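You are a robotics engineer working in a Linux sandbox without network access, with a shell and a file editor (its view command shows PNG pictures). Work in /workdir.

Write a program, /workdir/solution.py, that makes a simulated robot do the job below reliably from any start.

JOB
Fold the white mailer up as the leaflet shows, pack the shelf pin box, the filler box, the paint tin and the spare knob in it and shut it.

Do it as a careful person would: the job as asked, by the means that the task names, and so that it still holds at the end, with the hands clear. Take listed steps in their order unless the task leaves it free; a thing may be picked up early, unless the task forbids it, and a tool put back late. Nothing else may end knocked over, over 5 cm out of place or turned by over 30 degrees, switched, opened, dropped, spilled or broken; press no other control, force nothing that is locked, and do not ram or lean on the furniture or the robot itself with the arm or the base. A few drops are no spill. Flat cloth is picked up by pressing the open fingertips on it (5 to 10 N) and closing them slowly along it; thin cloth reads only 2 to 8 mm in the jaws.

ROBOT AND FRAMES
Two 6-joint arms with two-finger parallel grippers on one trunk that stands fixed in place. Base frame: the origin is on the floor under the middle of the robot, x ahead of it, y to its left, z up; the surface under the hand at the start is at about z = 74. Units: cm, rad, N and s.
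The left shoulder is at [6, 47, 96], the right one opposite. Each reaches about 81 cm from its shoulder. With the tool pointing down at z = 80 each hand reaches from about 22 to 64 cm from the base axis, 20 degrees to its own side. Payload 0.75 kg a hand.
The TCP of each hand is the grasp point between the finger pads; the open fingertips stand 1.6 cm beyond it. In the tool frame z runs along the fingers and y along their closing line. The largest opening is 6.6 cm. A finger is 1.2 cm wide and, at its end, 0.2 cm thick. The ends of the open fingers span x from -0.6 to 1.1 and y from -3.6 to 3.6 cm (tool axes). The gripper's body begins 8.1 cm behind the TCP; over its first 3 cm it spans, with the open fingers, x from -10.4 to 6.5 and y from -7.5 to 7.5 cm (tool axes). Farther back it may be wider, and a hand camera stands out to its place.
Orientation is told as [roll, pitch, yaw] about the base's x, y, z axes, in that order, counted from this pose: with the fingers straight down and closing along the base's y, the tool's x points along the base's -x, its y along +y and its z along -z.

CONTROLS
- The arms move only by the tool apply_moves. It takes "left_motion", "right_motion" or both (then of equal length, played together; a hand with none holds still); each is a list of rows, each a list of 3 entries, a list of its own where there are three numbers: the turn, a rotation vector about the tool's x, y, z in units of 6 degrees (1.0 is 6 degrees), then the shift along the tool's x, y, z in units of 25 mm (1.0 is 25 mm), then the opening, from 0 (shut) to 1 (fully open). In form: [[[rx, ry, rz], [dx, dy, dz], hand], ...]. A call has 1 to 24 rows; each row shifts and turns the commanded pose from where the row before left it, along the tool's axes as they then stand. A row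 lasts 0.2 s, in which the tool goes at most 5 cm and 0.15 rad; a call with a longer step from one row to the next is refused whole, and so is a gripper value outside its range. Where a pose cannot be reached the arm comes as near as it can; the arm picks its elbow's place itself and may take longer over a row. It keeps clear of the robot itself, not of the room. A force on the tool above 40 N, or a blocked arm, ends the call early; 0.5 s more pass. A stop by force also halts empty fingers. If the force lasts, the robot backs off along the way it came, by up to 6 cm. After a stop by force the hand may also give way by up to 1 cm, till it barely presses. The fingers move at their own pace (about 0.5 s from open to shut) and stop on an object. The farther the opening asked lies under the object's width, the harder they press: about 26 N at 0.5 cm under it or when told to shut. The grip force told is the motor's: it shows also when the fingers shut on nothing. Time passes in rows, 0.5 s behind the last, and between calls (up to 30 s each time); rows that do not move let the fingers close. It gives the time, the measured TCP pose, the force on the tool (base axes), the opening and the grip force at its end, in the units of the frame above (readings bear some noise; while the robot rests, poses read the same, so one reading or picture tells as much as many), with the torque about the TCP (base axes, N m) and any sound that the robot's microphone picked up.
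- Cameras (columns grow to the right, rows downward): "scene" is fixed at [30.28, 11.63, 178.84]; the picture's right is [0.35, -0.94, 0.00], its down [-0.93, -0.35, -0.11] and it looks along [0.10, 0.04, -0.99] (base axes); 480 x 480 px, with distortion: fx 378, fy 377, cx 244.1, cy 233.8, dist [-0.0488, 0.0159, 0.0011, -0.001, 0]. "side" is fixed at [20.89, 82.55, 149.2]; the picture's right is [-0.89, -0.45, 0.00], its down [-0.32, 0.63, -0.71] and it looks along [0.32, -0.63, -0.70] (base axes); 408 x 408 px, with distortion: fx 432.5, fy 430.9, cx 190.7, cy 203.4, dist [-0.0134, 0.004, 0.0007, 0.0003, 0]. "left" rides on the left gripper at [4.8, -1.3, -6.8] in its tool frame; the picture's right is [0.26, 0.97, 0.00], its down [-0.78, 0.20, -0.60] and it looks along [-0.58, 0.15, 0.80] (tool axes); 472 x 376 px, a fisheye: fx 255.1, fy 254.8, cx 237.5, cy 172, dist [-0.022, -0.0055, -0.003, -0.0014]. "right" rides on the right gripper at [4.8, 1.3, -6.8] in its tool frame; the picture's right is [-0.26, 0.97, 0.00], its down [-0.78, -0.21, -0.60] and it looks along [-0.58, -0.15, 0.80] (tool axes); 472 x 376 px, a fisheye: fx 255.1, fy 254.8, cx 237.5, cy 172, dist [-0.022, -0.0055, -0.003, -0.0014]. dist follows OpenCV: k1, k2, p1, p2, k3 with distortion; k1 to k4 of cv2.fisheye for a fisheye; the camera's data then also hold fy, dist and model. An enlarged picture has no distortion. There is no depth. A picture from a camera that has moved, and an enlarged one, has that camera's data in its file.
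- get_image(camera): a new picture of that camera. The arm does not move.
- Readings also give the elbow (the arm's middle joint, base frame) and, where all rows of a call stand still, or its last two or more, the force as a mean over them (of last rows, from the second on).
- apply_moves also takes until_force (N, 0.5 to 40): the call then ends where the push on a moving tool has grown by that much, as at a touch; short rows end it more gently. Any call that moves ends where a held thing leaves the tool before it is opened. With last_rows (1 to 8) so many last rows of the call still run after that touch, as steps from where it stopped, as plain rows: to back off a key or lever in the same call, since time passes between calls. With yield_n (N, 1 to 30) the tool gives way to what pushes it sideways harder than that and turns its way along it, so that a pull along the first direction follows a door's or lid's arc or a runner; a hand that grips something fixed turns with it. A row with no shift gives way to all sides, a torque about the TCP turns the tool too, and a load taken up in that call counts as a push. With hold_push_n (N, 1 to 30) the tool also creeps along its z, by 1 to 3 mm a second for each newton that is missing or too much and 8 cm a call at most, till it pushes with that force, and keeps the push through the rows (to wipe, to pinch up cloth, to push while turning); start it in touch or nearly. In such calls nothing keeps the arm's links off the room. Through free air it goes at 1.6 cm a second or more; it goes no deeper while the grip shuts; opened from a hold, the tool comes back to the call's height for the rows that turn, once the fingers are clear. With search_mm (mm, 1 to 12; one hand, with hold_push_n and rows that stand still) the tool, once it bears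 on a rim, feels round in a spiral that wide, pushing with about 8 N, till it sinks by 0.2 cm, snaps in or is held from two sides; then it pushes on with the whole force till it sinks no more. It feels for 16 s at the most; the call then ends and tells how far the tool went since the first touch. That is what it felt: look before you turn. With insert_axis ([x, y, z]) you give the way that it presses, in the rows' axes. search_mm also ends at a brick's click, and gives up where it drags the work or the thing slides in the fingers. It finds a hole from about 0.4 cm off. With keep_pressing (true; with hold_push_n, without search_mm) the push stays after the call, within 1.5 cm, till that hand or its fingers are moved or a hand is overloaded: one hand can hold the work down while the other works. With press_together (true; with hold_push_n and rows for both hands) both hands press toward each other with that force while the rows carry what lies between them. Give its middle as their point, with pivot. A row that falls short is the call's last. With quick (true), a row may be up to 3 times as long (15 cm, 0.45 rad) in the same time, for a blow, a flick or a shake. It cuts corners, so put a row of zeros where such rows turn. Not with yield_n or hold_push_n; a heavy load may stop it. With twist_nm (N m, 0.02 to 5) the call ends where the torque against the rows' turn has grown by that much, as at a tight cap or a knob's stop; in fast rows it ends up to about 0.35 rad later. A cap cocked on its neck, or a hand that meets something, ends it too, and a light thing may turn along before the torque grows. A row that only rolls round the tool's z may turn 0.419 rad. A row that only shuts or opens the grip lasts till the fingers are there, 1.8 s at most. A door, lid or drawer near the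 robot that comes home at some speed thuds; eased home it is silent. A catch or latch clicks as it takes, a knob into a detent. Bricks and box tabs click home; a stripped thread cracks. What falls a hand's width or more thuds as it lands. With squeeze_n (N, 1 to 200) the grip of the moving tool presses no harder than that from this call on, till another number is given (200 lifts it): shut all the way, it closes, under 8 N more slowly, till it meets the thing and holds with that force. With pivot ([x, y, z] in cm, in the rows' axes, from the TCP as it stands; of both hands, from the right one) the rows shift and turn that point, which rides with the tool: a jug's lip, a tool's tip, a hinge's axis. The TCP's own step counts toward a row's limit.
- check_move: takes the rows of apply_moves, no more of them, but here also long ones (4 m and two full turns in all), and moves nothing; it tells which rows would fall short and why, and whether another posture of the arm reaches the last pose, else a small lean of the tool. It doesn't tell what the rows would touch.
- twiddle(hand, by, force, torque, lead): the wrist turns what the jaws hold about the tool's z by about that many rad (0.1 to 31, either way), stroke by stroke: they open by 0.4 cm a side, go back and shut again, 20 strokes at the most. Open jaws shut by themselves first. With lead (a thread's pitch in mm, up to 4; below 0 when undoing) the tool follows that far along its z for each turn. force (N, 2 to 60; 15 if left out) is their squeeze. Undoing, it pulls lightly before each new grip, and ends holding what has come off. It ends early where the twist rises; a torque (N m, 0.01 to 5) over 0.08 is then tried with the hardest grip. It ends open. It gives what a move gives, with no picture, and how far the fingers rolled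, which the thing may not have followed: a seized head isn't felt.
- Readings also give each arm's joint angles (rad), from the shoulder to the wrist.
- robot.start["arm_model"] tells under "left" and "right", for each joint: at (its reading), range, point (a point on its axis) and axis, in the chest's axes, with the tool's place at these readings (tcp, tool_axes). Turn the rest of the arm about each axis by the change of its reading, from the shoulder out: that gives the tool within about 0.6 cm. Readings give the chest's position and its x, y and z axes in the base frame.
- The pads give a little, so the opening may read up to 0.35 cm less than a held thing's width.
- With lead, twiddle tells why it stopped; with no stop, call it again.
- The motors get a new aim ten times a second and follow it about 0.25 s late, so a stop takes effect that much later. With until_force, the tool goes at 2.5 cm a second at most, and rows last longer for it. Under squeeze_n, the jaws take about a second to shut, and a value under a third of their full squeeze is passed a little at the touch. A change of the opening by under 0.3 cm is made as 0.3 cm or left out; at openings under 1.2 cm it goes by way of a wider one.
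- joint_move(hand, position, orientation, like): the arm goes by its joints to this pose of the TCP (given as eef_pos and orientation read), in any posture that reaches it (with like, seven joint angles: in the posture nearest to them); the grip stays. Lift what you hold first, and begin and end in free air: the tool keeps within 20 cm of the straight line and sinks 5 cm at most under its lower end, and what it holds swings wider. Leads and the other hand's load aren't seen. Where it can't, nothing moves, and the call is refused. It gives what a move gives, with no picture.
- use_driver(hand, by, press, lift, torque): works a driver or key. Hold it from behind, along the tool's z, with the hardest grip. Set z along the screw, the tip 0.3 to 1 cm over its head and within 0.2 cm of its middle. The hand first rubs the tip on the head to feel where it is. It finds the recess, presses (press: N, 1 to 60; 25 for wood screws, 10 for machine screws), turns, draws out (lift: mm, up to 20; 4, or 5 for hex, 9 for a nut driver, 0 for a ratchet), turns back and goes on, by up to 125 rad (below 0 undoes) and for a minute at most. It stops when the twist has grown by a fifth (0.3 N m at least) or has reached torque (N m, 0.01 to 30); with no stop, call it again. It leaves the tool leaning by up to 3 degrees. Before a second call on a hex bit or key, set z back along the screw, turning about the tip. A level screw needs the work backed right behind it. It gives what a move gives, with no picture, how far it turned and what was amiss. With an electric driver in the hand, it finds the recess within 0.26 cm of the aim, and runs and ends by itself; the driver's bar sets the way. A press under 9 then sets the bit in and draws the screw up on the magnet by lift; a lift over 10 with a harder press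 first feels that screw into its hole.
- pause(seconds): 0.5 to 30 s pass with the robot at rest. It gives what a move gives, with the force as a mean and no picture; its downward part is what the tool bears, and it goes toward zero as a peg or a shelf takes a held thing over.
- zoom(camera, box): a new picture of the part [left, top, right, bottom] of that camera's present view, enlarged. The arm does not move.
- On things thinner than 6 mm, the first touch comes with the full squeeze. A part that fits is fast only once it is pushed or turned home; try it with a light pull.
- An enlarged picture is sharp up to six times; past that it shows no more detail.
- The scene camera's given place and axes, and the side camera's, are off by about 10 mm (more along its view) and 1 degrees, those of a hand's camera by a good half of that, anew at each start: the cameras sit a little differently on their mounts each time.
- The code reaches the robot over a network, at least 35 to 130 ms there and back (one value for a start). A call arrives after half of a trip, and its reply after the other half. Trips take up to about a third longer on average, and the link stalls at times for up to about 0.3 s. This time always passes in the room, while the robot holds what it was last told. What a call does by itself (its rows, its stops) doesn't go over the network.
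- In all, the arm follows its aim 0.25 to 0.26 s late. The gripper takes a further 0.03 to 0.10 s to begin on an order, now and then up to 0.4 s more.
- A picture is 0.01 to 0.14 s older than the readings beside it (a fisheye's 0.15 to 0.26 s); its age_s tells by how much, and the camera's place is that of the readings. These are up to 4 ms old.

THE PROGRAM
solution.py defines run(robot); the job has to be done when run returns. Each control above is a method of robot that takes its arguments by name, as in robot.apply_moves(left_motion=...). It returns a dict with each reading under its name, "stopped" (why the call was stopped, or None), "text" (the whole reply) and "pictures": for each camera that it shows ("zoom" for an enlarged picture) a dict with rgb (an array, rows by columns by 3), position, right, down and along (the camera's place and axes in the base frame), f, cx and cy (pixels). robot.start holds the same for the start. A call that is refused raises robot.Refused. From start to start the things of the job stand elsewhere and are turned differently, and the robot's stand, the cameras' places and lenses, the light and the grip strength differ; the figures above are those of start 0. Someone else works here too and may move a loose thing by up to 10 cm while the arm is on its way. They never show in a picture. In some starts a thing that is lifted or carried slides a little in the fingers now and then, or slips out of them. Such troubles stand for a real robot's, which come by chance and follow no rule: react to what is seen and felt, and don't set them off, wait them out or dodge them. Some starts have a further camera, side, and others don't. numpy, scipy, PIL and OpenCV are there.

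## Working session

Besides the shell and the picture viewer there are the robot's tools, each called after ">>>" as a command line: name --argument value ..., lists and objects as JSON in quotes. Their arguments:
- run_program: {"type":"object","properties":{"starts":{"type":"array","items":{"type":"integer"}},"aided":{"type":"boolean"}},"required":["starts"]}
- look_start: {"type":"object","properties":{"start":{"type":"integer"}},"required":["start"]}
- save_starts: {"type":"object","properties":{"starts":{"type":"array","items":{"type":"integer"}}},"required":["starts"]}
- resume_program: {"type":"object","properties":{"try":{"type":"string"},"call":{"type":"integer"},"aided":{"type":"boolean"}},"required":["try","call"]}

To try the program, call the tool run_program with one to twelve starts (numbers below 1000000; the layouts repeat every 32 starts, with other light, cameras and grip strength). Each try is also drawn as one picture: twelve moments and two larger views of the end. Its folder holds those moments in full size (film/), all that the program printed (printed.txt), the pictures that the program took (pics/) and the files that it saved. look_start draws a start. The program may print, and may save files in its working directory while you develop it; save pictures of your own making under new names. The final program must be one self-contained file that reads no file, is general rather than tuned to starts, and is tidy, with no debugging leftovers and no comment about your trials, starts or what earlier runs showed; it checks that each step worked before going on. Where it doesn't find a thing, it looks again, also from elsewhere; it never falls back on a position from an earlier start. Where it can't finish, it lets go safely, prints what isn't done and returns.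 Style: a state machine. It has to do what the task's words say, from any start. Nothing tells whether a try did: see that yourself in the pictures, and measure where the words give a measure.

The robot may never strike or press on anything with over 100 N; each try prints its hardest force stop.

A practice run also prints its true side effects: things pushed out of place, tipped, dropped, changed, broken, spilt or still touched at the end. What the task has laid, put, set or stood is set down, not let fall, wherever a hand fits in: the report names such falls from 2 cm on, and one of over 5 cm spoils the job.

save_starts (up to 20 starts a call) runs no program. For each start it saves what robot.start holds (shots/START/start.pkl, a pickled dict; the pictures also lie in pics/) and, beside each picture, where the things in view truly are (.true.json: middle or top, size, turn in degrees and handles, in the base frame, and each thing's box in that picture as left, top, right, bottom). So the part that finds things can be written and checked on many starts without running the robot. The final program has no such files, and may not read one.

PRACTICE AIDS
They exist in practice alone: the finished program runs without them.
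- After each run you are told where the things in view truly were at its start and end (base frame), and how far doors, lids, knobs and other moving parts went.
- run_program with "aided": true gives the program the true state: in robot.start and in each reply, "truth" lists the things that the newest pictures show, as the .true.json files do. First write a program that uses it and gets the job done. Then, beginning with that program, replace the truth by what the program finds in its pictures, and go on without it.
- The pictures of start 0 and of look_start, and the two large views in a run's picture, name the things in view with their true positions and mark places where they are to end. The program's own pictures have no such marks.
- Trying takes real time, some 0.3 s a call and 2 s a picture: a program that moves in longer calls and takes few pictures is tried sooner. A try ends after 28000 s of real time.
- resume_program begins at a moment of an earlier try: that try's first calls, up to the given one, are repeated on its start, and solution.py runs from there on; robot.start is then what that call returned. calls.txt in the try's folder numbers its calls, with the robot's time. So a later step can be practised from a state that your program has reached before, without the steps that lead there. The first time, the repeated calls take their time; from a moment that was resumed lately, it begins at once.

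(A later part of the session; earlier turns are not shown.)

>>> run_program --starts '[64,65,66,68,83,86,87,88,89,90,92,93]'

```text
start 64: the program ran to its end; ended at 1189 s after 609 calls; force stops 1, the hardest at 40 N; side effects: none; picture: runs/068_start64/film.png
truly, at the start (base frame, cm): white mailer middle [49.4, 24.3, 74.1], turned 16.0 degrees; shelf pin box middle [41.0, -12.2, 75.4], turned 175.0 degrees; white mailer inside top [49.3, 24.7, 74.3], turned 16.0 degrees; filler box middle [33.5, -10.2, 75.3], turned -102.0 degrees; paint tin middle [42.5, -2.8, 75.5], turned 171.0 degrees; spare knob middle [35.2, -1.1, 75.5], turned 171.0 degrees; white mailer left inner wall middle [31.9, 19.3, 74.1], turned to 0.0 degrees (shut 90.0, open 0.0); white mailer left wall top middle [35.0, 20.2, 74.1], turned to 0.0 degrees (shut 90.0, open 0.0); white mailer left outer wall middle [38.1, 21.1, 74.1], turned to -0.0 degrees (shut 90.0, open 0.0); white mailer left front ear middle [41.2, 13.5, 74.1], turned to -0.0 degrees (shut 90.0, open 0.0); shallow blue tray middle [38.1, -6.9, 74.7], turned 171.0 degrees; white mailer left back ear middle [36.7, 29.2, 74.1], turned to 0.0 degrees (shut 90.0, open 0.0); white mailer front wall middle [51.7, 16.3, 74.1], turned to 0.0 degrees (shut 90.0, open 0.0); white mailer left lid wing middle [35.4, 37.5, 74.1], turned to 0.0 degrees (shut 90.0, open 0.0); white mailer back wall middle [47.1, 32.3, 74.1], turned to -0.0 degrees (shut 90.0, open 0.0); white mailer lid middle [44.9, 40.1, 74.1], turned to -0.0 degrees (shut 90.0, open 0.0)
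truly, at the end (base frame, cm): white mailer middle [41.0, 17.8, 74.1], turned 148.0 degrees; shelf pin box middle [37.9, 19.4, 75.3], turned 58.0 degrees; white mailer inside top [40.8, 17.4, 74.3], turned 148.0 degrees; filler box middle [44.5, 14.9, 75.2], turned -124.0 degrees; paint tin middle [39.7, 15.1, 75.4], turned 121.0 degrees; spare knob middle [42.1, 17.9, 75.4], turned 174.0 degrees; white mailer right wall top middle [33.8, 22.3, 79.9], turned to 92.1 degrees (shut 90.0, open 0.0); white mailer right front ear middle [35.5, 24.9, 76.9], turned to 89.5 degrees (shut 90.0, open 0.0); white mailer right lid wing middle [34.6, 21.8, 77.6], turned to 92.0 degrees (shut 90.0, open 0.0); white mailer right outer wall middle [33.6, 22.5, 77.1], turned to 89.5 degrees (shut 90.0, open 0.0); white mailer right inner wall middle [34.2, 22.1, 77.1], turned to 87.2 degrees (shut 90.0, open 0.0); white mailer front wall middle [43.9, 22.4, 77.0], turned to 89.1 degrees (shut 90.0, open 0.0); white mailer tuck flap middle [43.8, 22.1, 76.9], turned to 88.3 degrees (shut 90.0, open 0.0); white mailer lid middle [41.0, 17.8, 79.7], turned to 91.2 degrees (shut 90.0, open 0.0); white mailer right back ear middle [32.3, 19.8, 76.9], turned to 89.5 degrees (shut 90.0, open 0.0); white mailer left wall top middle [48.3, 13.2, 79.9], turned to 93.5 degrees (shut 90.0, open 0.0)
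truly, parts that move: white mailer left inner wall turns from 90 (shut) to 0 (open) degrees: 0 at the start, 0 to 101.6 on the way, 85.8 at the end; white mailer left wall top turns from 90 (shut) to 0 (open) degrees: 0 at the start, -0.1 to 98.8 on the way, 93.5 at the end; white mailer left outer wall turns from 90 (shut) to 0 (open) degrees: -0 at the start, -0.7 to 90.4 on the way, 89.5 at the end; white mailer left front ear turns from 90 (shut) to 0 (open) degrees: -0 at the start, -14.4 to 157.6 on the way, 89.5 at the end; white mailer left back ear turns from 90 (shut) to 0 (open) degrees: 0 at the start, -6.5 to 146.8 on the way, 89.5 at the end; white mailer front wall turns from 90 (shut) to 0 (open) degrees: 0 at the start, 0 to 139.3 on the way, 89.1 at the end; white mailer left lid wing turns from 90 (shut) to 0 (open) degrees: 0 at the start, -0.6 to 155.2 on the way, 90.6 at the end; white mailer back wall turns from 90 (shut) to 0 (open) degrees: -0 at the start, -0.2 to 138.6 on the way, 91.3 at the end
Trouble while closing the sides: stopped in row 2 (left hand): the force on the tool passed its limit at 40 N (the readings are from after the stop); the commanded pose is now the measured one
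The mailer is folded, packed and shut.

start 65: the program ran to its end; ended at 1179 s after 612 calls; force stops 0; side effects: none; picture: runs/068_start65/film.png
truly, at the start (base frame, cm): white mailer middle [36.7, 27.5, 74.1], turned -70.0 degrees; shelf pin box middle [23.4, -9.1, 75.4], turned 84.0 degrees; white mailer inside top [37.0, 27.6, 74.3], turned -70.0 degrees; filler box middle [25.6, -1.7, 75.3], turned 167.0 degrees; paint tin middle [32.9, -10.9, 75.5], turned 80.0 degrees; spare knob middle [34.6, -3.6, 75.5], turned 80.0 degrees; shallow blue tray middle [28.8, -6.4, 74.7], turned 80.0 degrees; white mailer back wall middle [44.5, 30.4, 74.1], turned to -0.0 degrees (shut 90.0, open 0.0); white mailer front wall middle [28.9, 24.6, 74.1], turned to 0.0 degrees (shut 90.0, open 0.0); white mailer left outer wall middle [32.6, 38.5, 74.1], turned to -0.0 degrees (shut 90.0, open 0.0); white mailer left back ear middle [40.5, 40.5, 74.1], turned to 0.0 degrees (shut 90.0, open 0.0); white mailer right outer wall middle [40.8, 16.5, 74.1], turned to -0.0 degrees (shut 90.0, open 0.0); white mailer left front ear middle [25.2, 34.8, 74.1], turned to -0.0 degrees (shut 90.0, open 0.0); white mailer right back ear middle [48.1, 20.2, 74.1], turned to 0.0 degrees (shut 90.0, open 0.0); white mailer right inner wall middle [43.0, 10.5, 74.1], turned to 0.0 degrees (shut 90.0, open 0.0); white mailer left wall top middle [31.4, 41.5, 74.1], turned to 0.0 degrees (shut 90.0, open 0.0)
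truly, at the end (base frame, cm): white mailer middle [45.4, 14.4, 74.1], turned 139.0 degrees; shelf pin box middle [42.0, 16.7, 75.3], turned 48.0 degrees; white mailer inside top [45.1, 14.1, 74.3], turned 139.0 degrees; filler box middle [48.0, 10.6, 75.2], turned -134.0 degrees; paint tin middle [43.6, 12.2, 75.4], turned 33.0 degrees; spare knob middle [46.7, 14.5, 75.4], turned 32.0 degrees; white mailer right wall top middle [39.0, 20.0, 79.9], turned to 93.2 degrees (shut 90.0, open 0.0); white mailer right front ear middle [41.0, 22.3, 76.9], turned to 89.5 degrees (shut 90.0, open 0.0); white mailer right outer wall middle [38.7, 20.2, 77.1], turned to 89.5 degrees (shut 90.0, open 0.0); white mailer right lid wing middle [39.7, 19.3, 77.6], turned to 94.8 degrees (shut 90.0, open 0.0); white mailer right inner wall middle [39.3, 19.8, 77.1], turned to 86.1 degrees (shut 90.0, open 0.0); white mailer right back ear middle [37.0, 17.8, 76.9], turned to 89.5 degrees (shut 90.0, open 0.0); white mailer front wall middle [49.0, 18.5, 77.0], turned to 89.1 degrees (shut 90.0, open 0.0); white mailer tuck flap middle [48.8, 18.3, 76.9], turned to 88.3 degrees (shut 90.0, open 0.0); white mailer lid middle [45.4, 14.4, 79.7], turned to 91.2 degrees (shut 90.0, open 0.0); mailer leaflet middle [73.5, 32.7, 87.3], turned -83.0 degrees
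truly, parts that move: white mailer back wall turns from 90 (shut) to 0 (open) degrees: -0 at the start, -0.3 to 138.8 on the way, 91.3 at the end; white mailer front wall turns from 90 (shut) to 0 (open) degrees: 0 at the start, 0 to 140 on the way, 89.1 at the end; white mailer left outer wall turns from 90 (shut) to 0 (open) degrees: -0 at the start, -0 to 90.4 on the way, 89.5 at the end; white mailer left back ear turns from 90 (shut) to 0 (open) degrees: 0 at the start, -1.4 to 145.8 on the way, 89.5 at the end; white mailer right outer wall turns from 90 (shut) to 0 (open) degrees: -0 at the start, -0.3 to 90.5 on the way, 89.5 at the end; white mailer left front ear turns from 90 (shut) to 0 (open) degrees: -0 at the start, -10.1 to 158.9 on the way, 89.5 at the end; white mailer right back ear turns from 90 (shut) to 0 (open) degrees: 0 at the start, -7 to 157.7 on the way, 89.5 at the end; white mailer right inner wall turns from 90 (shut) to 0 (open) degrees: 0 at the start, 0 to 101.4 on the way, 86.1 at the end
Trouble while shutting the lid: the mailer is not where it was expected
The mailer is folded, packed and shut.

start 66: the program crashed; ended at 850 s after 458 calls; force stops 0; side effects: none; picture: runs/068_start66/film.png
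truly, at the start (base frame, cm): white mailer middle [37.4, 20.1, 74.1], turned -53.0 degrees; shelf pin box middle [40.5, -18.0, 75.4], turned 145.0 degrees; white mailer inside top [37.7, 20.3, 74.3], turned -53.0 degrees; filler box middle [35.1, -12.5, 75.3], turned -132.0 degrees; paint tin middle [46.6, -10.5, 75.5], turned 141.0 degrees; spare knob middle [41.1, -5.5, 75.5], turned 141.0 degrees; white mailer front wall middle [30.7, 15.1, 74.1], turned to 0.0 degrees (shut 90.0, open 0.0); white mailer right front ear middle [37.4, 6.5, 74.1], turned to -0.0 degrees (shut 90.0, open 0.0); white mailer left front ear middle [24.3, 23.9, 74.1], turned to -0.0 degrees (shut 90.0, open 0.0); white mailer right outer wall middle [44.4, 10.7, 74.1], turned to -0.0 degrees (shut 90.0, open 0.0); white mailer left outer wall middle [30.3, 29.5, 74.1], turned to -0.0 degrees (shut 90.0, open 0.0); white mailer back wall middle [44.0, 25.1, 74.1], turned to -0.0 degrees (shut 90.0, open 0.0); white mailer right wall top middle [46.4, 8.1, 74.1], turned to 0.0 degrees (shut 90.0, open 0.0); shallow blue tray middle [40.7, -11.9, 74.7], turned 141.0 degrees; white mailer left wall top middle [28.3, 32.1, 74.1], turned to 0.0 degrees (shut 90.0, open 0.0); white mailer right back ear middle [50.4, 16.3, 74.1], turned to 0.0 degrees (shut 90.0, open 0.0)
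truly, at the end (base frame, cm): white mailer middle [42.0, 33.6, 74.1], turned -81.0 degrees; shelf pin box middle [40.5, -18.0, 75.4], turned 145.0 degrees; white mailer inside top [42.4, 33.7, 74.3], turned -81.0 degrees; filler box middle [35.1, -12.5, 75.3], turned -132.0 degrees; paint tin middle [46.6, -10.5, 75.5], turned 141.0 degrees; spare knob middle [41.1, -5.5, 75.5], turned 141.0 degrees; white mailer tuck flap middle [47.6, 34.5, 93.0], turned to 0.0 degrees (shut 90.0, open 0.0); white mailer left lid wing middle [45.8, 44.2, 85.3], turned to 1.1 degrees (shut 90.0, open 0.0); white mailer lid middle [47.5, 34.5, 85.2], turned to -0.3 degrees (shut 90.0, open 0.0); white mailer left wall top middle [40.6, 42.0, 80.0], turned to 80.3 degrees (shut 90.0, open 0.0); white mailer left inner wall middle [40.7, 41.6, 77.2], turned to 98.9 degrees (shut 90.0, open 0.0); white mailer left outer wall middle [40.6, 42.3, 77.1], turned to 89.6 degrees (shut 90.0, open 0.0); white mailer left front ear middle [37.6, 41.5, 76.9], turned to 89.5 degrees (shut 90.0, open 0.0); white mailer left back ear middle [43.7, 42.5, 76.9], turned to 89.5 degrees (shut 90.0, open 0.0); white mailer right lid wing middle [49.0, 24.8, 85.3], turned to 0.3 degrees (shut 90.0, open 0.0); white mailer front wall middle [36.7, 32.7, 77.0], turned to 89.4 degrees (shut 90.0, open 0.0)
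truly, parts that move: white mailer front wall turns from 90 (shut) to 0 (open) degrees: 0 at the start, 0 to 140.4 on the way, 89.4 at the end; white mailer right front ear turns from 90 (shut) to 0 (open) degrees: -0 at the start, -10.8 to 165.9 on the way, 89.5 at the end; white mailer left front ear turns from 90 (shut) to 0 (open) degrees: -0 at the start, -10.7 to 157.2 on the way, 89.5 at the end; white mailer right outer wall turns from 90 (shut) to 0 (open) degrees: -0 at the start, -0.1 to 90.7 on the way, 89.5 at the end; white mailer left outer wall turns from 90 (shut) to 0 (open) degrees: -0 at the start, -0.9 to 90.4 on the way, 89.6 at the end; white mailer back wall turns from 90 (shut) to 0 (open) degrees: -0 at the start, -0.1 to 138.3 on the way, 89.6 at the end; white mailer right wall top turns from 90 (shut) to 0 (open) degrees: 0 at the start, -0.2 to 98 on the way, 93.5 at the end; white mailer left wall top turns from 90 (shut) to 0 (open) degrees: 0 at the start, -0.5 to 98.6 on the way, 80.3 at the end
 ~~~~~~~~~^^
  File "solution.py", line 2492, in step
    self.state = getattr(self, self.state)()
                 ~~~~~~~~~~~~~~~~~~~~~~~~~^^
  File "solution.py", line 2431, in pack_things
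    self.pack(item)
    ~~~~~~~~~^^^^^^
  File "solution.py", line 2211, in pack
    return self.seek(item)
           ~~~~~~~~~^^^^^^
  File "solution.py", line 2143, in seek
    if item in self.spot_items(arm, [other for other in self.items if other.frame is None and not other.packed], place):
               ~~~~~~~~~~~~~~~^^^^^^^^^^^^^^^^^^^^^^^^^^^^^^^^^^^^^^^^^^^^^^^^^^^^^^^^^^^^^^^^^^^^^^^^^^^^^^^^^^^^^^^^^
  File "solution.py", line 2123, in spot_items
    self.spot_tray(*view, tint[0])
    ~~~~~~~~~~~~~~^^^^^^^^^^^^^^^^
  File "solution.py", line 2127, in spot_tray
    view, was = TopView(picture, camera), self.room.tray
                ~~~~~~~^^^^^^^^^^^^^^^^^
  File "solution.py", line 1026, in __init__
    lit = middle & (bright > .6 * np.percentile(bright[middle], 80))
                                  ~~~~~~~~~~~~~^^^^^^^^^^^^^^^^^^^^
    return _quantile_unchecked(
        a, q, axis, out, overwrite_input, method, keepdims, weights)
    return _ureduce(a,
                    func=_quantile_ureduce_func,
    ...<5 lines>...
                    overwrite_input=overwrite_input,
                    method=method)
    r = func(a, **kwargs)
    result = _quantile(arr,
                       quantiles=q,
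    ...<2 lines>...
                       out=out,
                       weights=wgt)
    slices_having_nans = np.isnan(arr[-1, ...])
                                  ~~~^^^^^^^^^
IndexError: index -1 is out of bounds for axis 0 with size 0

start 68: the program ran to its end; ended at 1138 s after 573 calls; force stops 0; side effects: none; picture: runs/068_start68/film.png
truly, at the start (base frame, cm): white mailer middle [48.7, 24.7, 74.1], turned -35.0 degrees; shelf pin box middle [50.4, -13.4, 75.4], turned -85.0 degrees; white mailer inside top [48.9, 25.1, 74.3], turned -35.0 degrees; filler box middle [49.7, -21.1, 75.3], turned -2.0 degrees; paint tin middle [40.8, -13.5, 75.5], turned -89.0 degrees; spare knob middle [40.5, -21.0, 75.5], turned -89.0 degrees; white mailer front wall middle [43.9, 18.0, 74.1], turned to 0.0 degrees (shut 90.0, open 0.0); white mailer left front ear middle [35.1, 24.3, 74.1], turned to -0.0 degrees (shut 90.0, open 0.0); shallow blue tray middle [45.6, -17.1, 74.7], turned -89.0 degrees; white mailer right front ear middle [52.9, 11.8, 74.1], turned to -0.0 degrees (shut 90.0, open 0.0); white mailer left outer wall middle [39.1, 31.5, 74.1], turned to -0.0 degrees (shut 90.0, open 0.0); white mailer left wall top middle [36.4, 33.4, 74.1], turned to 0.0 degrees (shut 90.0, open 0.0); white mailer left inner wall middle [33.8, 35.2, 74.1], turned to 0.0 degrees (shut 90.0, open 0.0); white mailer right outer wall middle [58.3, 18.0, 74.1], turned to -0.0 degrees (shut 90.0, open 0.0); white mailer left back ear middle [44.5, 37.7, 74.1], turned to 0.0 degrees (shut 90.0, open 0.0); white mailer right wall top middle [60.9, 16.1, 74.1], turned to 0.0 degrees (shut 90.0, open 0.0)
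truly, at the end (base frame, cm): white mailer middle [44.3, 12.3, 74.1], turned 138.0 degrees; shelf pin box middle [40.8, 14.0, 75.3], turned 48.0 degrees; white mailer inside top [44.0, 12.0, 74.3], turned 138.0 degrees; filler box middle [47.3, 9.0, 75.2], turned -132.0 degrees; paint tin middle [43.5, 9.6, 75.4], turned 91.0 degrees; spare knob middle [46.1, 13.2, 75.4], turned -98.0 degrees; white mailer right wall top middle [38.0, 18.0, 79.9], turned to 92.7 degrees (shut 90.0, open 0.0); white mailer right front ear middle [40.1, 20.3, 76.9], turned to 89.5 degrees (shut 90.0, open 0.0); white mailer right outer wall middle [37.8, 18.3, 77.1], turned to 89.5 degrees (shut 90.0, open 0.0); white mailer right lid wing middle [38.5, 17.5, 77.6], turned to 88.9 degrees (shut 90.0, open 0.0); white mailer right inner wall middle [38.3, 17.8, 77.1], turned to 86.6 degrees (shut 90.0, open 0.0); shallow blue tray middle [46.0, -16.4, 74.7], turned -88.0 degrees; white mailer right back ear middle [36.0, 15.8, 76.9], turned to 89.5 degrees (shut 90.0, open 0.0); white mailer front wall middle [48.0, 16.3, 77.0], turned to 89.1 degrees (shut 90.0, open 0.0); white mailer tuck flap middle [47.8, 16.1, 76.9], turned to 88.3 degrees (shut 90.0, open 0.0); white mailer lid middle [44.3, 12.3, 79.7], turned to 91.2 degrees (shut 90.0, open 0.0)
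truly, parts that move: white mailer front wall turns from 90 (shut) to 0 (open) degrees: 0 at the start, 0 to 139.3 on the way, 89.1 at the end; white mailer left front ear turns from 90 (shut) to 0 (open) degrees: -0 at the start, -7 to 148.6 on the way, 89.5 at the end; white mailer right front ear turns from 90 (shut) to 0 (open) degrees: -0 at the start, -8.8 to 152.8 on the way, 89.5 at the end; white mailer left outer wall turns from 90 (shut) to 0 (open) degrees: -0 at the start, -0.8 to 90.4 on the way, 89.5 at the end; white mailer left wall top turns from 90 (shut) to 0 (open) degrees: 0 at the start, -0.1 to 99.5 on the way, 93.4 at the end; white mailer left inner wall turns from 90 (shut) to 0 (open) degrees: 0 at the start, 0 to 100.7 on the way, 85.8 at the end; white mailer right outer wall turns from 90 (shut) to 0 (open) degrees: -0 at the start, -0 to 90.4 on the way, 89.5 at the end; white mailer left back ear turns from 90 (shut) to 0 (open) degrees: 0 at the start, -7.6 to 148.5 on the way, 89.5 at the end
The mailer is folded, packed and shut.

start 83: the program ran to its end; ended at 1320 s after 728 calls; force stops 0; side effects: none; picture: runs/068_start83/film.png
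truly, at the start (base frame, cm): white mailer middle [30.8, 18.2, 74.1], turned -98.0 degrees; shelf pin box middle [25.0, -10.2, 75.4], turned 6.0 degrees; white mailer inside top [31.2, 18.1, 74.3], turned -98.0 degrees; filler box middle [32.7, -10.7, 75.3], turned 89.0 degrees; paint tin middle [25.4, -19.8, 75.5], turned 2.0 degrees; spare knob middle [32.9, -19.9, 75.5], turned 2.0 degrees; shallow blue tray middle [28.9, -14.8, 74.7], turned 2.0 degrees; white mailer right outer wall middle [29.2, 6.5, 74.1], turned to -0.0 degrees (shut 90.0, open 0.0); white mailer back wall middle [39.1, 17.1, 74.1], turned to -0.0 degrees (shut 90.0, open 0.0); white mailer right back ear middle [37.4, 6.3, 74.1], turned to 0.0 degrees (shut 90.0, open 0.0); white mailer right wall top middle [28.8, 3.3, 74.1], turned to 0.0 degrees (shut 90.0, open 0.0); white mailer front wall middle [22.6, 19.3, 74.1], turned to 0.0 degrees (shut 90.0, open 0.0); white mailer right front ear middle [21.3, 8.5, 74.1], turned to -0.0 degrees (shut 90.0, open 0.0); white mailer right inner wall middle [28.4, 0.2, 74.1], turned to 0.0 degrees (shut 90.0, open 0.0); white mailer lid middle [47.1, 16.0, 74.1], turned to -0.0 degrees (shut 90.0, open 0.0); white mailer right lid wing middle [45.8, 6.2, 74.1], turned to 0.0 degrees (shut 90.0, open 0.0)
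truly, at the end (base frame, cm): white mailer middle [45.0, 12.0, 74.1], turned 139.0 degrees; shelf pin box middle [41.6, 13.9, 75.3], turned -134.0 degrees; white mailer inside top [44.8, 11.7, 74.3], turned 139.0 degrees; filler box middle [47.5, 8.7, 75.2], turned 47.0 degrees; paint tin middle [43.7, 9.4, 75.4], turned -98.0 degrees; spare knob middle [46.2, 12.6, 75.4], turned 96.0 degrees; white mailer right wall top middle [38.6, 17.6, 79.9], turned to 94.7 degrees (shut 90.0, open 0.0); white mailer right front ear middle [40.6, 19.9, 76.9], turned to 89.5 degrees (shut 90.0, open 0.0); white mailer right outer wall middle [38.3, 17.8, 77.1], turned to 89.6 degrees (shut 90.0, open 0.0); white mailer right lid wing middle [39.1, 17.0, 77.6], turned to 89.7 degrees (shut 90.0, open 0.0); shallow blue tray middle [29.2, -15.2, 74.7], turned 2.0 degrees; white mailer right inner wall middle [38.9, 17.3, 77.0], turned to 84.5 degrees (shut 90.0, open 0.0); white mailer right back ear middle [36.6, 15.3, 76.9], turned to 89.5 degrees (shut 90.0, open 0.0); white mailer front wall middle [48.6, 16.1, 77.0], turned to 89.1 degrees (shut 90.0, open 0.0); white mailer tuck flap middle [48.4, 15.9, 76.9], turned to 88.3 degrees (shut 90.0, open 0.0); white mailer lid middle [45.0, 12.0, 79.7], turned to 91.2 degrees (shut 90.0, open 0.0)
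truly, parts that move: white mailer right outer wall turns from 90 (shut) to 0 (open) degrees: -0 at the start, -0 to 90.5 on the way, 89.6 at the end; white mailer back wall turns from 90 (shut) to 0 (open) degrees: -0 at the start, -0.3 to 137.4 on the way, 91.3 at the end; white mailer right back ear turns from 90 (shut) to 0 (open) degrees: 0 at the start, -1.4 to 155.4 on the way, 89.5 at the end; white mailer right wall top turns from 90 (shut) to 0 (open) degrees: 0 at the start, -0.1 to 99 on the way, 94.7 at the end; white mailer front wall turns from 90 (shut) to 0 (open) degrees: 0 at the start, -0.7 to 138.3 on the way, 89.1 at the end; white mailer right front ear turns from 90 (shut) to 0 (open) degrees: -0 at the start, -6.6 to 156.2 on the way, 89.5 at the end; white mailer right inner wall turns from 90 (shut) to 0 (open) degrees: 0 at the start, 0 to 100.6 on the way, 84.5 at the end; white mailer lid turns from 90 (shut) to 0 (open) degrees: -0 at the start, -4.3 to 91.3 on the way, 91.2 at the end
Trouble while folding the lid's wings: the left hand did not arrive
The mailer is folded, packed and shut.

start 86: the program ran to its end; ended at 1196 s after 650 calls; force stops 0; side effects: none; picture: runs/068_start86/film.png
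truly, at the start (base frame, cm): white mailer middle [41.3, 24.6, 74.1], turned -92.0 degrees; shelf pin box middle [42.0, -19.9, 75.4], turned -147.0 degrees; white mailer inside top [41.7, 24.6, 74.3], turned -92.0 degrees; filler box middle [34.9, -22.9, 75.3], turned -64.0 degrees; paint tin middle [37.3, -11.5, 75.5], turned -151.0 degrees; spare knob middle [30.5, -14.8, 75.5], turned -151.0 degrees; white mailer right front ear middle [32.7, 14.1, 74.1], turned to -0.0 degrees (shut 90.0, open 0.0); white mailer right outer wall middle [40.8, 12.9, 74.1], turned to -0.0 degrees (shut 90.0, open 0.0); white mailer front wall middle [33.0, 24.9, 74.1], turned to 0.0 degrees (shut 90.0, open 0.0); shallow blue tray middle [36.4, -17.5, 74.7], turned -151.0 degrees; white mailer right wall top middle [40.7, 9.6, 74.1], turned to 0.0 degrees (shut 90.0, open 0.0); white mailer right inner wall middle [40.6, 6.5, 74.1], turned to 0.0 degrees (shut 90.0, open 0.0); white mailer right back ear middle [49.0, 13.5, 74.1], turned to 0.0 degrees (shut 90.0, open 0.0); white mailer back wall middle [49.6, 24.3, 74.1], turned to -0.0 degrees (shut 90.0, open 0.0); white mailer left front ear middle [33.6, 35.8, 74.1], turned to -0.0 degrees (shut 90.0, open 0.0); white mailer left outer wall middle [41.7, 36.4, 74.1], turned to -0.0 degrees (shut 90.0, open 0.0)
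truly, at the end (base frame, cm): white mailer middle [45.4, 14.3, 74.1], turned 140.0 degrees; shelf pin box middle [42.0, 16.4, 75.3], turned 51.0 degrees; white mailer inside top [45.2, 14.0, 74.3], turned 140.0 degrees; filler box middle [48.7, 11.7, 75.2], turned -129.0 degrees; paint tin middle [44.0, 11.9, 75.4], turned 15.0 degrees; spare knob middle [46.4, 14.6, 75.4], turned 155.0 degrees; white mailer right wall top middle [38.9, 19.7, 79.9], turned to 93.8 degrees (shut 90.0, open 0.0); white mailer right front ear middle [40.9, 22.1, 76.9], turned to 89.5 degrees (shut 90.0, open 0.0); white mailer right outer wall middle [38.6, 20.0, 77.1], turned to 89.5 degrees (shut 90.0, open 0.0); shallow blue tray middle [36.4, -17.5, 74.7], turned -151.0 degrees; white mailer right lid wing middle [39.4, 19.2, 77.6], turned to 88.9 degrees (shut 90.0, open 0.0); white mailer right inner wall middle [39.2, 19.5, 77.1], turned to 85.5 degrees (shut 90.0, open 0.0); white mailer right back ear middle [37.0, 17.5, 76.9], turned to 89.5 degrees (shut 90.0, open 0.0); white mailer front wall middle [48.9, 18.5, 77.0], turned to 89.1 degrees (shut 90.0, open 0.0); white mailer tuck flap middle [48.7, 18.2, 76.9], turned to 88.3 degrees (shut 90.0, open 0.0); white mailer lid middle [45.4, 14.3, 79.7], turned to 91.2 degrees (shut 90.0, open 0.0)
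truly, parts that move: white mailer right front ear turns from 90 (shut) to 0 (open) degrees: -0 at the start, -10.6 to 156 on the way, 89.5 at the end; white mailer right outer wall turns from 90 (shut) to 0 (open) degrees: -0 at the start, -0.1 to 90.5 on the way, 89.5 at the end; white mailer front wall turns from 90 (shut) to 0 (open) degrees: 0 at the start, -1 to 140.3 on the way, 89.1 at the end; white mailer right wall top turns from 90 (shut) to 0 (open) degrees: 0 at the start, -0.7 to 99.4 on the way, 93.8 at the end; white mailer right inner wall turns from 90 (shut) to 0 (open) degrees: 0 at the start, -0.5 to 108.3 on the way, 85.5 at the end; white mailer right back ear turns from 90 (shut) to 0 (open) degrees: 0 at the start, -5.7 to 155.9 on the way, 89.5 at the end; white mailer back wall turns from 90 (shut) to 0 (open) degrees: -0 at the start, -0.3 to 138.4 on the way, 91.3 at the end; white mailer left front ear turns from 90 (shut) to 0 (open) degrees: -0 at the start, -10.6 to 160.1 on the way, 89.5 at the end
Trouble while folding the tuck flap: the mailer is not where it was expected
The mailer is folded, packed and shut.

start 87: the program ran to its end; ended at 1240 s after 637 calls; force stops 0; side effects: none; picture: runs/068_start87/film.png
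truly, at the start (base frame, cm): white mailer middle [38.9, 35.2, 74.1], turned -96.0 degrees; shelf pin box middle [39.4, -1.4, 75.4], turned -50.0 degrees; white mailer inside top [39.3, 35.1, 74.3], turned -96.0 degrees; filler box middle [43.3, -8.0, 75.3], turned 33.0 degrees; paint tin middle [31.6, -7.1, 75.5], turned -54.0 degrees; spare knob middle [35.8, -13.3, 75.5], turned -54.0 degrees; white mailer left outer wall middle [40.1, 46.8, 74.1], turned to -0.0 degrees (shut 90.0, open 0.0); white mailer left back ear middle [48.2, 45.1, 74.1], turned to 0.0 degrees (shut 90.0, open 0.0); white mailer back wall middle [47.1, 34.3, 74.1], turned to -0.0 degrees (shut 90.0, open 0.0); white mailer left wall top middle [40.5, 50.1, 74.1], turned to 0.0 degrees (shut 90.0, open 0.0); white mailer left front ear middle [31.9, 46.8, 74.1], turned to -0.0 degrees (shut 90.0, open 0.0); shallow blue tray middle [37.7, -7.2, 74.7], turned -54.0 degrees; white mailer front wall middle [30.6, 36.1, 74.1], turned to 0.0 degrees (shut 90.0, open 0.0); white mailer left inner wall middle [40.8, 53.2, 74.1], turned to 0.0 degrees (shut 90.0, open 0.0); white mailer left lid wing middle [56.3, 43.1, 74.1], turned to 0.0 degrees (shut 90.0, open 0.0); white mailer lid middle [55.2, 33.4, 74.1], turned to -0.0 degrees (shut 90.0, open 0.0)
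truly, at the end (base frame, cm): white mailer middle [42.3, 19.3, 74.1], turned 151.0 degrees; shelf pin box middle [38.6, 20.6, 75.3], turned -119.0 degrees; white mailer inside top [42.1, 19.0, 74.3], turned 151.0 degrees; filler box middle [45.8, 16.1, 75.2], turned -120.0 degrees; paint tin middle [41.6, 16.3, 75.4], turned -15.0 degrees; spare knob middle [43.2, 19.2, 75.4], turned 121.0 degrees; white mailer right wall top middle [34.9, 23.5, 79.9], turned to 93.9 degrees (shut 90.0, open 0.0); white mailer right front ear middle [36.4, 26.2, 76.9], turned to 89.5 degrees (shut 90.0, open 0.0); white mailer right lid wing middle [35.7, 23.0, 77.6], turned to 93.0 degrees (shut 90.0, open 0.0); white mailer right outer wall middle [34.6, 23.7, 77.1], turned to 89.5 degrees (shut 90.0, open 0.0); white mailer right inner wall middle [35.2, 23.3, 77.1], turned to 85.4 degrees (shut 90.0, open 0.0); white mailer front wall middle [45.0, 24.1, 77.0], turned to 89.1 degrees (shut 90.0, open 0.0); white mailer tuck flap middle [44.9, 23.8, 76.9], turned to 88.3 degrees (shut 90.0, open 0.0); white mailer lid middle [42.3, 19.3, 79.7], turned to 91.2 degrees (shut 90.0, open 0.0); white mailer right back ear middle [33.5, 20.9, 76.9], turned to 89.5 degrees (shut 90.0, open 0.0); white mailer left wall top middle [49.8, 15.2, 79.9], turned to 93.3 degrees (shut 90.0, open 0.0)
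truly, parts that move: white mailer left outer wall turns from 90 (shut) to 0 (open) degrees: -0 at the start, -0 to 90.3 on the way, 89.5 at the end; white mailer left back ear turns from 90 (shut) to 0 (open) degrees: 0 at the start, -1.4 to 138.9 on the way, 89.5 at the end; white mailer back wall turns from 90 (shut) to 0 (open) degrees: -0 at the start, -0.2 to 137.2 on the way, 91.3 at the end; white mailer left wall top turns from 90 (shut) to 0 (open) degrees: 0 at the start, -0.1 to 98.5 on the way, 93.3 at the end; white mailer left front ear turns from 90 (shut) to 0 (open) degrees: -0 at the start, -4.8 to 157.9 on the way, 89.5 at the end; white mailer front wall turns from 90 (shut) to 0 (open) degrees: 0 at the start, 0 to 137.7 on the way, 89.1 at the end; white mailer left inner wall turns from 90 (shut) to 0 (open) degrees: 0 at the start, 0 to 108.7 on the way, 85.9 at the end; white mailer left lid wing turns from 90 (shut) to 0 (open) degrees: 0 at the start, 0 to 159 on the way, 92.8 at the end
Trouble while folding the tuck flap: the mailer is not where it was expected
The mailer is folded, packed and shut.

start 88: the program ran to its end; ended at 1227 s after 641 calls; force stops 0; side effects: none; picture: runs/068_start88/film.png
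truly, at the start (base frame, cm): white mailer middle [41.7, 33.4, 74.1], turned -77.0 degrees; shelf pin box middle [37.6, -11.2, 75.4], turned 40.0 degrees; white mailer inside top [42.1, 33.5, 74.3], turned -77.0 degrees; filler box middle [44.3, -7.3, 75.3], turned 123.0 degrees; paint tin middle [43.3, -19.0, 75.5], turned 36.0 degrees; spare knob middle [49.6, -14.9, 75.5], turned 36.0 degrees; shallow blue tray middle [43.4, -12.9, 74.7], turned 36.0 degrees; white mailer right front ear middle [36.1, 21.0, 74.1], turned to -0.0 degrees (shut 90.0, open 0.0); white mailer right inner wall middle [45.7, 15.7, 74.1], turned to 0.0 degrees (shut 90.0, open 0.0); white mailer right wall top middle [45.0, 18.8, 74.1], turned to 0.0 degrees (shut 90.0, open 0.0); white mailer right outer wall middle [44.3, 21.9, 74.1], turned to -0.0 degrees (shut 90.0, open 0.0); white mailer front wall middle [33.6, 31.6, 74.1], turned to 0.0 degrees (shut 90.0, open 0.0); white mailer right back ear middle [52.0, 24.6, 74.1], turned to 0.0 degrees (shut 90.0, open 0.0); white mailer left front ear middle [31.4, 42.2, 74.1], turned to -0.0 degrees (shut 90.0, open 0.0); white mailer back wall middle [49.8, 35.2, 74.1], turned to -0.0 degrees (shut 90.0, open 0.0); white mailer left outer wall middle [39.1, 44.9, 74.1], turned to -0.0 degrees (shut 90.0, open 0.0)
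truly, at the end (base frame, cm): white mailer middle [45.9, 15.4, 74.1], turned 138.0 degrees; shelf pin box middle [42.7, 17.4, 75.3], turned 46.0 degrees; white mailer inside top [45.7, 15.1, 74.3], turned 138.0 degrees; filler box middle [48.1, 11.3, 75.2], turned 47.0 degrees; paint tin middle [43.8, 12.7, 75.4], turned 69.0 degrees; spare knob middle [46.7, 14.1, 75.4], turned 162.0 degrees; white mailer right wall top middle [39.6, 21.1, 79.9], turned to 93.3 degrees (shut 90.0, open 0.0); white mailer right front ear middle [41.7, 23.4, 76.9], turned to 89.5 degrees (shut 90.0, open 0.0); white mailer right outer wall middle [39.4, 21.3, 77.1], turned to 89.5 degrees (shut 90.0, open 0.0); white mailer right lid wing middle [40.3, 20.4, 77.6], turned to 93.1 degrees (shut 90.0, open 0.0); white mailer right inner wall middle [39.9, 20.8, 77.1], turned to 86.0 degrees (shut 90.0, open 0.0); white mailer right back ear middle [37.6, 18.9, 76.9], turned to 89.5 degrees (shut 90.0, open 0.0); white mailer front wall middle [49.6, 19.5, 77.0], turned to 89.1 degrees (shut 90.0, open 0.0); white mailer tuck flap middle [49.4, 19.2, 76.9], turned to 88.3 degrees (shut 90.0, open 0.0); white mailer lid middle [45.9, 15.4, 79.7], turned to 91.2 degrees (shut 90.0, open 0.0); shallow blue tray middle [44.5, -12.6, 74.7], turned 36.0 degrees
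truly, parts that move: white mailer right front ear turns from 90 (shut) to 0 (open) degrees: -0 at the start, -10.6 to 159 on the way, 89.5 at the end; white mailer right inner wall turns from 90 (shut) to 0 (open) degrees: 0 at the start, -0.1 to 99.1 on the way, 86 at the end; white mailer right wall top turns from 90 (shut) to 0 (open) degrees: 0 at the start, -0.5 to 99.3 on the way, 93.3 at the end; white mailer right outer wall turns from 90 (shut) to 0 (open) degrees: -0 at the start, -0.1 to 90.5 on the way, 89.5 at the end; white mailer front wall turns from 90 (shut) to 0 (open) degrees: 0 at the start, -0.1 to 140.4 on the way, 89.1 at the end; white mailer right back ear turns from 90 (shut) to 0 (open) degrees: 0 at the start, -7.3 to 150.3 on the way, 89.5 at the end; white mailer left front ear turns from 90 (shut) to 0 (open) degrees: -0 at the start, -9.4 to 153 on the way, 89.5 at the end; white mailer back wall turns from 90 (shut) to 0 (open) degrees: -0 at the start, -0.1 to 138.7 on the way, 91.3 at the end
The mailer is folded, packed and shut.

start 89: the program ran to its end; ended at 1285 s after 679 calls; force stops 0; side effects: none; picture: runs/068_start89/film.png
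truly, at the start (base frame, cm): white mailer middle [49.2, 24.1, 74.1], turned -55.0 degrees; shelf pin box middle [49.9, -17.4, 75.4], turned 166.0 degrees; white mailer inside top [49.5, 24.3, 74.3], turned -55.0 degrees; filler box middle [42.8, -14.3, 75.3], turned -111.0 degrees; paint tin middle [52.9, -8.3, 75.5], turned 162.0 degrees; spare knob middle [45.9, -5.6, 75.5], turned 162.0 degrees; white mailer left front ear middle [36.3, 28.3, 74.1], turned to -0.0 degrees (shut 90.0, open 0.0); white mailer front wall middle [42.4, 19.3, 74.1], turned to 0.0 degrees (shut 90.0, open 0.0); shallow blue tray middle [47.9, -11.7, 74.7], turned 162.0 degrees; white mailer left outer wall middle [42.5, 33.7, 74.1], turned to -0.0 degrees (shut 90.0, open 0.0); white mailer left wall top middle [40.6, 36.4, 74.1], turned to 0.0 degrees (shut 90.0, open 0.0); white mailer left inner wall middle [38.8, 39.0, 74.1], turned to 0.0 degrees (shut 90.0, open 0.0); white mailer left back ear middle [49.7, 37.6, 74.1], turned to 0.0 degrees (shut 90.0, open 0.0); white mailer back wall middle [56.0, 28.8, 74.1], turned to -0.0 degrees (shut 90.0, open 0.0); white mailer right front ear middle [48.7, 10.5, 74.1], turned to -0.0 degrees (shut 90.0, open 0.0); white mailer right outer wall middle [55.9, 14.4, 74.1], turned to -0.0 degrees (shut 90.0, open 0.0)
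truly, at the end (base frame, cm): white mailer middle [45.0, 13.7, 74.1], turned 139.0 degrees; shelf pin box middle [42.2, 15.7, 75.3], turned 49.0 degrees; white mailer inside top [44.8, 13.4, 74.3], turned 139.0 degrees; filler box middle [48.8, 10.4, 75.2], turned -132.0 degrees; paint tin middle [44.2, 11.3, 75.4], turned 49.0 degrees; spare knob middle [47.0, 14.5, 75.4], turned 98.0 degrees; white mailer right wall top middle [38.6, 19.2, 79.9], turned to 93.6 degrees (shut 90.0, open 0.0); white mailer right front ear middle [40.6, 21.6, 76.9], turned to 89.5 degrees (shut 90.0, open 0.0); white mailer right outer wall middle [38.3, 19.5, 77.1], turned to 89.5 degrees (shut 90.0, open 0.0); white mailer right lid wing middle [39.2, 18.6, 77.6], turned to 92.1 degrees (shut 90.0, open 0.0); white mailer right inner wall middle [38.8, 19.0, 77.1], turned to 85.7 degrees (shut 90.0, open 0.0); white mailer right back ear middle [36.6, 17.0, 76.9], turned to 89.5 degrees (shut 90.0, open 0.0); white mailer front wall middle [48.6, 17.8, 77.0], turned to 89.1 degrees (shut 90.0, open 0.0); white mailer tuck flap middle [48.4, 17.6, 76.9], turned to 88.3 degrees (shut 90.0, open 0.0); white mailer lid middle [45.0, 13.7, 79.7], turned to 91.2 degrees (shut 90.0, open 0.0); shallow blue tray middle [47.9, -11.7, 74.7], turned 162.0 degrees
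truly, parts that move: white mailer left front ear turns from 90 (shut) to 0 (open) degrees: -0 at the start, -12.7 to 151.5 on the way, 89.5 at the end; white mailer front wall turns from 90 (shut) to 0 (open) degrees: 0 at the start, 0 to 140.6 on the way, 89.1 at the end; white mailer left outer wall turns from 90 (shut) to 0 (open) degrees: -0 at the start, -0 to 90.4 on the way, 89.5 at the end; white mailer left wall top turns from 90 (shut) to 0 (open) degrees: 0 at the start, -0.4 to 98.6 on the way, 93.9 at the end; white mailer left inner wall turns from 90 (shut) to 0 (open) degrees: 0 at the start, -0.1 to 109.2 on the way, 85.4 at the end; white mailer left back ear turns from 90 (shut) to 0 (open) degrees: 0 at the start, -5.2 to 151.5 on the way, 89.5 at the end; white mailer back wall turns from 90 (shut) to 0 (open) degrees: -0 at the start, -0.3 to 137.4 on the way, 91.3 at the end; white mailer right front ear turns from 90 (shut) to 0 (open) degrees: -0 at the start, -12.1 to 156.8 on the way, 89.5 at the end
The mailer is folded, packed and shut.

start 90: the program ran to its end; ended at 1176 s after 617 calls; force stops 0; side effects: none; picture: runs/068_start90/film.png
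truly, at the start (base frame, cm): white mailer middle [42.3, 16.3, 74.1], turned -143.0 degrees; shelf pin box middle [38.0, -31.1, 75.4], turned 154.0 degrees; white mailer inside top [42.6, 16.0, 74.3], turned -143.0 degrees; filler box middle [31.7, -26.6, 75.3], turned -123.0 degrees; paint tin middle [42.8, -22.8, 75.5], turned 150.0 degrees; spare knob middle [36.5, -18.7, 75.5], turned 150.0 degrees; shallow blue tray middle [37.2, -25.1, 74.7], turned 150.0 degrees; white mailer right inner wall middle [27.8, 5.4, 74.1], turned to 0.0 degrees (shut 90.0, open 0.0); white mailer right wall top middle [30.4, 7.3, 74.1], turned to 0.0 degrees (shut 90.0, open 0.0); white mailer right outer wall middle [33.0, 9.2, 74.1], turned to -0.0 degrees (shut 90.0, open 0.0); white mailer right front ear middle [28.8, 16.3, 74.1], turned to -0.0 degrees (shut 90.0, open 0.0); white mailer right back ear middle [38.6, 3.3, 74.1], turned to 0.0 degrees (shut 90.0, open 0.0); white mailer right lid wing middle [44.4, -2.8, 74.1], turned to 0.0 degrees (shut 90.0, open 0.0); white mailer front wall middle [37.4, 22.9, 74.1], turned to 0.0 degrees (shut 90.0, open 0.0); white mailer back wall middle [47.3, 9.7, 74.1], turned to -0.0 degrees (shut 90.0, open 0.0); white mailer tuck flap middle [56.9, -3.0, 74.1], turned to -0.0 degrees (shut 90.0, open 0.0)
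truly, at the end (base frame, cm): white mailer middle [45.4, 15.2, 74.1], turned 138.0 degrees; shelf pin box middle [41.9, 17.2, 75.3], turned -131.0 degrees; white mailer inside top [45.1, 14.9, 74.3], turned 138.0 degrees; filler box middle [48.3, 11.9, 75.2], turned 48.0 degrees; paint tin middle [44.0, 12.5, 75.4], turned -110.0 degrees; spare knob middle [46.8, 15.6, 75.4], turned 150.0 degrees; shallow blue tray middle [37.4, -24.4, 74.7], turned 151.0 degrees; white mailer right wall top middle [39.0, 20.8, 79.9], turned to 94.1 degrees (shut 90.0, open 0.0); white mailer right front ear middle [41.0, 23.1, 76.9], turned to 89.5 degrees (shut 90.0, open 0.0); white mailer right outer wall middle [38.7, 21.1, 77.1], turned to 89.5 degrees (shut 90.0, open 0.0); white mailer right lid wing middle [39.6, 20.2, 77.6], turned to 92.5 degrees (shut 90.0, open 0.0); white mailer right inner wall middle [39.3, 20.6, 77.1], turned to 85.1 degrees (shut 90.0, open 0.0); white mailer front wall middle [49.0, 19.3, 77.0], turned to 89.1 degrees (shut 90.0, open 0.0); white mailer tuck flap middle [48.8, 19.0, 76.9], turned to 88.3 degrees (shut 90.0, open 0.0); white mailer lid middle [45.3, 15.2, 79.7], turned to 91.2 degrees (shut 90.0, open 0.0)
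truly, parts that move: white mailer right inner wall turns from 90 (shut) to 0 (open) degrees: 0 at the start, -0.1 to 103.4 on the way, 85.1 at the end; white mailer right wall top turns from 90 (shut) to 0 (open) degrees: 0 at the start, -0.3 to 99.5 on the way, 94.1 at the end; white mailer right outer wall turns from 90 (shut) to 0 (open) degrees: -0 at the start, -0 to 90.5 on the way, 89.5 at the end; white mailer right front ear turns from 90 (shut) to 0 (open) degrees: -0 at the start, -5.6 to 157.3 on the way, 89.5 at the end; white mailer right back ear turns from 90 (shut) to 0 (open) degrees: 0 at the start, -4.3 to 153.6 on the way, 89.5 at the end; white mailer right lid wing turns from 90 (shut) to 0 (open) degrees: 0 at the start, -0.8 to 158.5 on the way, 92.5 at the end; white mailer front wall turns from 90 (shut) to 0 (open) degrees: 0 at the start, -0.3 to 137.9 on the way, 89.1 at the end; white mailer back wall turns from 90 (shut) to 0 (open) degrees: -0 at the start, -0.3 to 137.7 on the way, 91.3 at the end
Trouble while folding the tuck flap: the mailer is not where it was expected
The mailer is folded, packed and shut.

start 92: the program ran to its end; ended at 1205 s after 641 calls; force stops 0; side effects: none; picture: runs/068_start92/film.png
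truly, at the start (base frame, cm): white mailer middle [38.7, 35.4, 74.1], turned -70.0 degrees; shelf pin box middle [42.0, 3.0, 75.4], turned -50.0 degrees; white mailer inside top [39.1, 35.5, 74.3], turned -70.0 degrees; filler box middle [45.9, -3.7, 75.3], turned 33.0 degrees; paint tin middle [34.2, -2.6, 75.5], turned -54.0 degrees; spare knob middle [38.3, -8.9, 75.5], turned -54.0 degrees; white mailer left outer wall middle [34.8, 46.5, 74.1], turned to -0.0 degrees (shut 90.0, open 0.0); white mailer left back ear middle [42.7, 48.4, 74.1], turned to 0.0 degrees (shut 90.0, open 0.0); white mailer back wall middle [46.5, 38.2, 74.1], turned to -0.0 degrees (shut 90.0, open 0.0); white mailer left wall top middle [33.7, 49.5, 74.1], turned to 0.0 degrees (shut 90.0, open 0.0); white mailer left front ear middle [27.4, 42.9, 74.1], turned to -0.0 degrees (shut 90.0, open 0.0); white mailer front wall middle [30.9, 32.6, 74.1], turned to 0.0 degrees (shut 90.0, open 0.0); white mailer left inner wall middle [32.6, 52.5, 74.1], turned to 0.0 degrees (shut 90.0, open 0.0); white mailer left lid wing middle [50.9, 50.2, 74.1], turned to 0.0 degrees (shut 90.0, open 0.0); white mailer lid middle [54.2, 40.9, 74.1], turned to -0.0 degrees (shut 90.0, open 0.0); shallow blue tray middle [40.3, -2.8, 74.7], turned -54.0 degrees
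truly, at the end (base frame, cm): white mailer middle [46.2, 24.1, 74.1], turned 141.0 degrees; shelf pin box middle [42.4, 25.8, 75.3], turned -128.0 degrees; white mailer inside top [46.0, 23.8, 74.3], turned 141.0 degrees; filler box middle [49.6, 20.9, 75.2], turned 51.0 degrees; paint tin middle [45.2, 21.6, 75.4], turned -29.0 degrees; spare knob middle [47.7, 24.5, 75.4], turned -118.0 degrees; white mailer right wall top middle [39.6, 29.5, 79.9], turned to 94.1 degrees (shut 90.0, open 0.0); white mailer right front ear middle [41.5, 31.9, 76.9], turned to 89.5 degrees (shut 90.0, open 0.0); white mailer right outer wall middle [39.4, 29.7, 77.1], turned to 89.5 degrees (shut 90.0, open 0.0); white mailer right lid wing middle [40.2, 28.9, 77.6], turned to 90.4 degrees (shut 90.0, open 0.0); white mailer right inner wall middle [39.9, 29.2, 77.1], turned to 85.1 degrees (shut 90.0, open 0.0); white mailer right back ear middle [37.8, 27.2, 76.9], turned to 89.5 degrees (shut 90.0, open 0.0); white mailer lid middle [46.2, 24.1, 79.7], turned to 91.2 degrees (shut 90.0, open 0.0); white mailer front wall middle [49.7, 28.4, 77.0], turned to 89.1 degrees (shut 90.0, open 0.0); white mailer tuck flap middle [49.5, 28.1, 76.9], turned to 88.4 degrees (shut 90.0, open 0.0); white mailer back wall middle [42.9, 20.0, 77.1], turned to 91.3 degrees (shut 90.0, open 0.0)
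truly, parts that move: white mailer left outer wall turns from 90 (shut) to 0 (open) degrees: -0 at the start, -0 to 90.4 on the way, 89.5 at the end; white mailer left back ear turns from 90 (shut) to 0 (open) degrees: 0 at the start, -1.4 to 143.8 on the way, 89.5 at the end; white mailer back wall turns from 90 (shut) to 0 (open) degrees: -0 at the start, -0.1 to 138.5 on the way, 91.3 at the end; white mailer left wall top turns from 90 (shut) to 0 (open) degrees: 0 at the start, -0.1 to 98.4 on the way, 94.1 at the end; white mailer left front ear turns from 90 (shut) to 0 (open) degrees: -0 at the start, -10.4 to 158.9 on the way, 89.5 at the end; white mailer front wall turns from 90 (shut) to 0 (open) degrees: 0 at the start, -0.1 to 140.1 on the way, 89.1 at the end; white mailer left inner wall turns from 90 (shut) to 0 (open) degrees: 0 at the start, 0 to 107 on the way, 85.2 at the end; white mailer left lid wing turns from 90 (shut) to 0 (open) degrees: 0 at the start, -0.3 to 162.3 on the way, 94.8 at the end
Trouble while packing the things: the left hand did not arrive
The mailer is folded, packed and shut.

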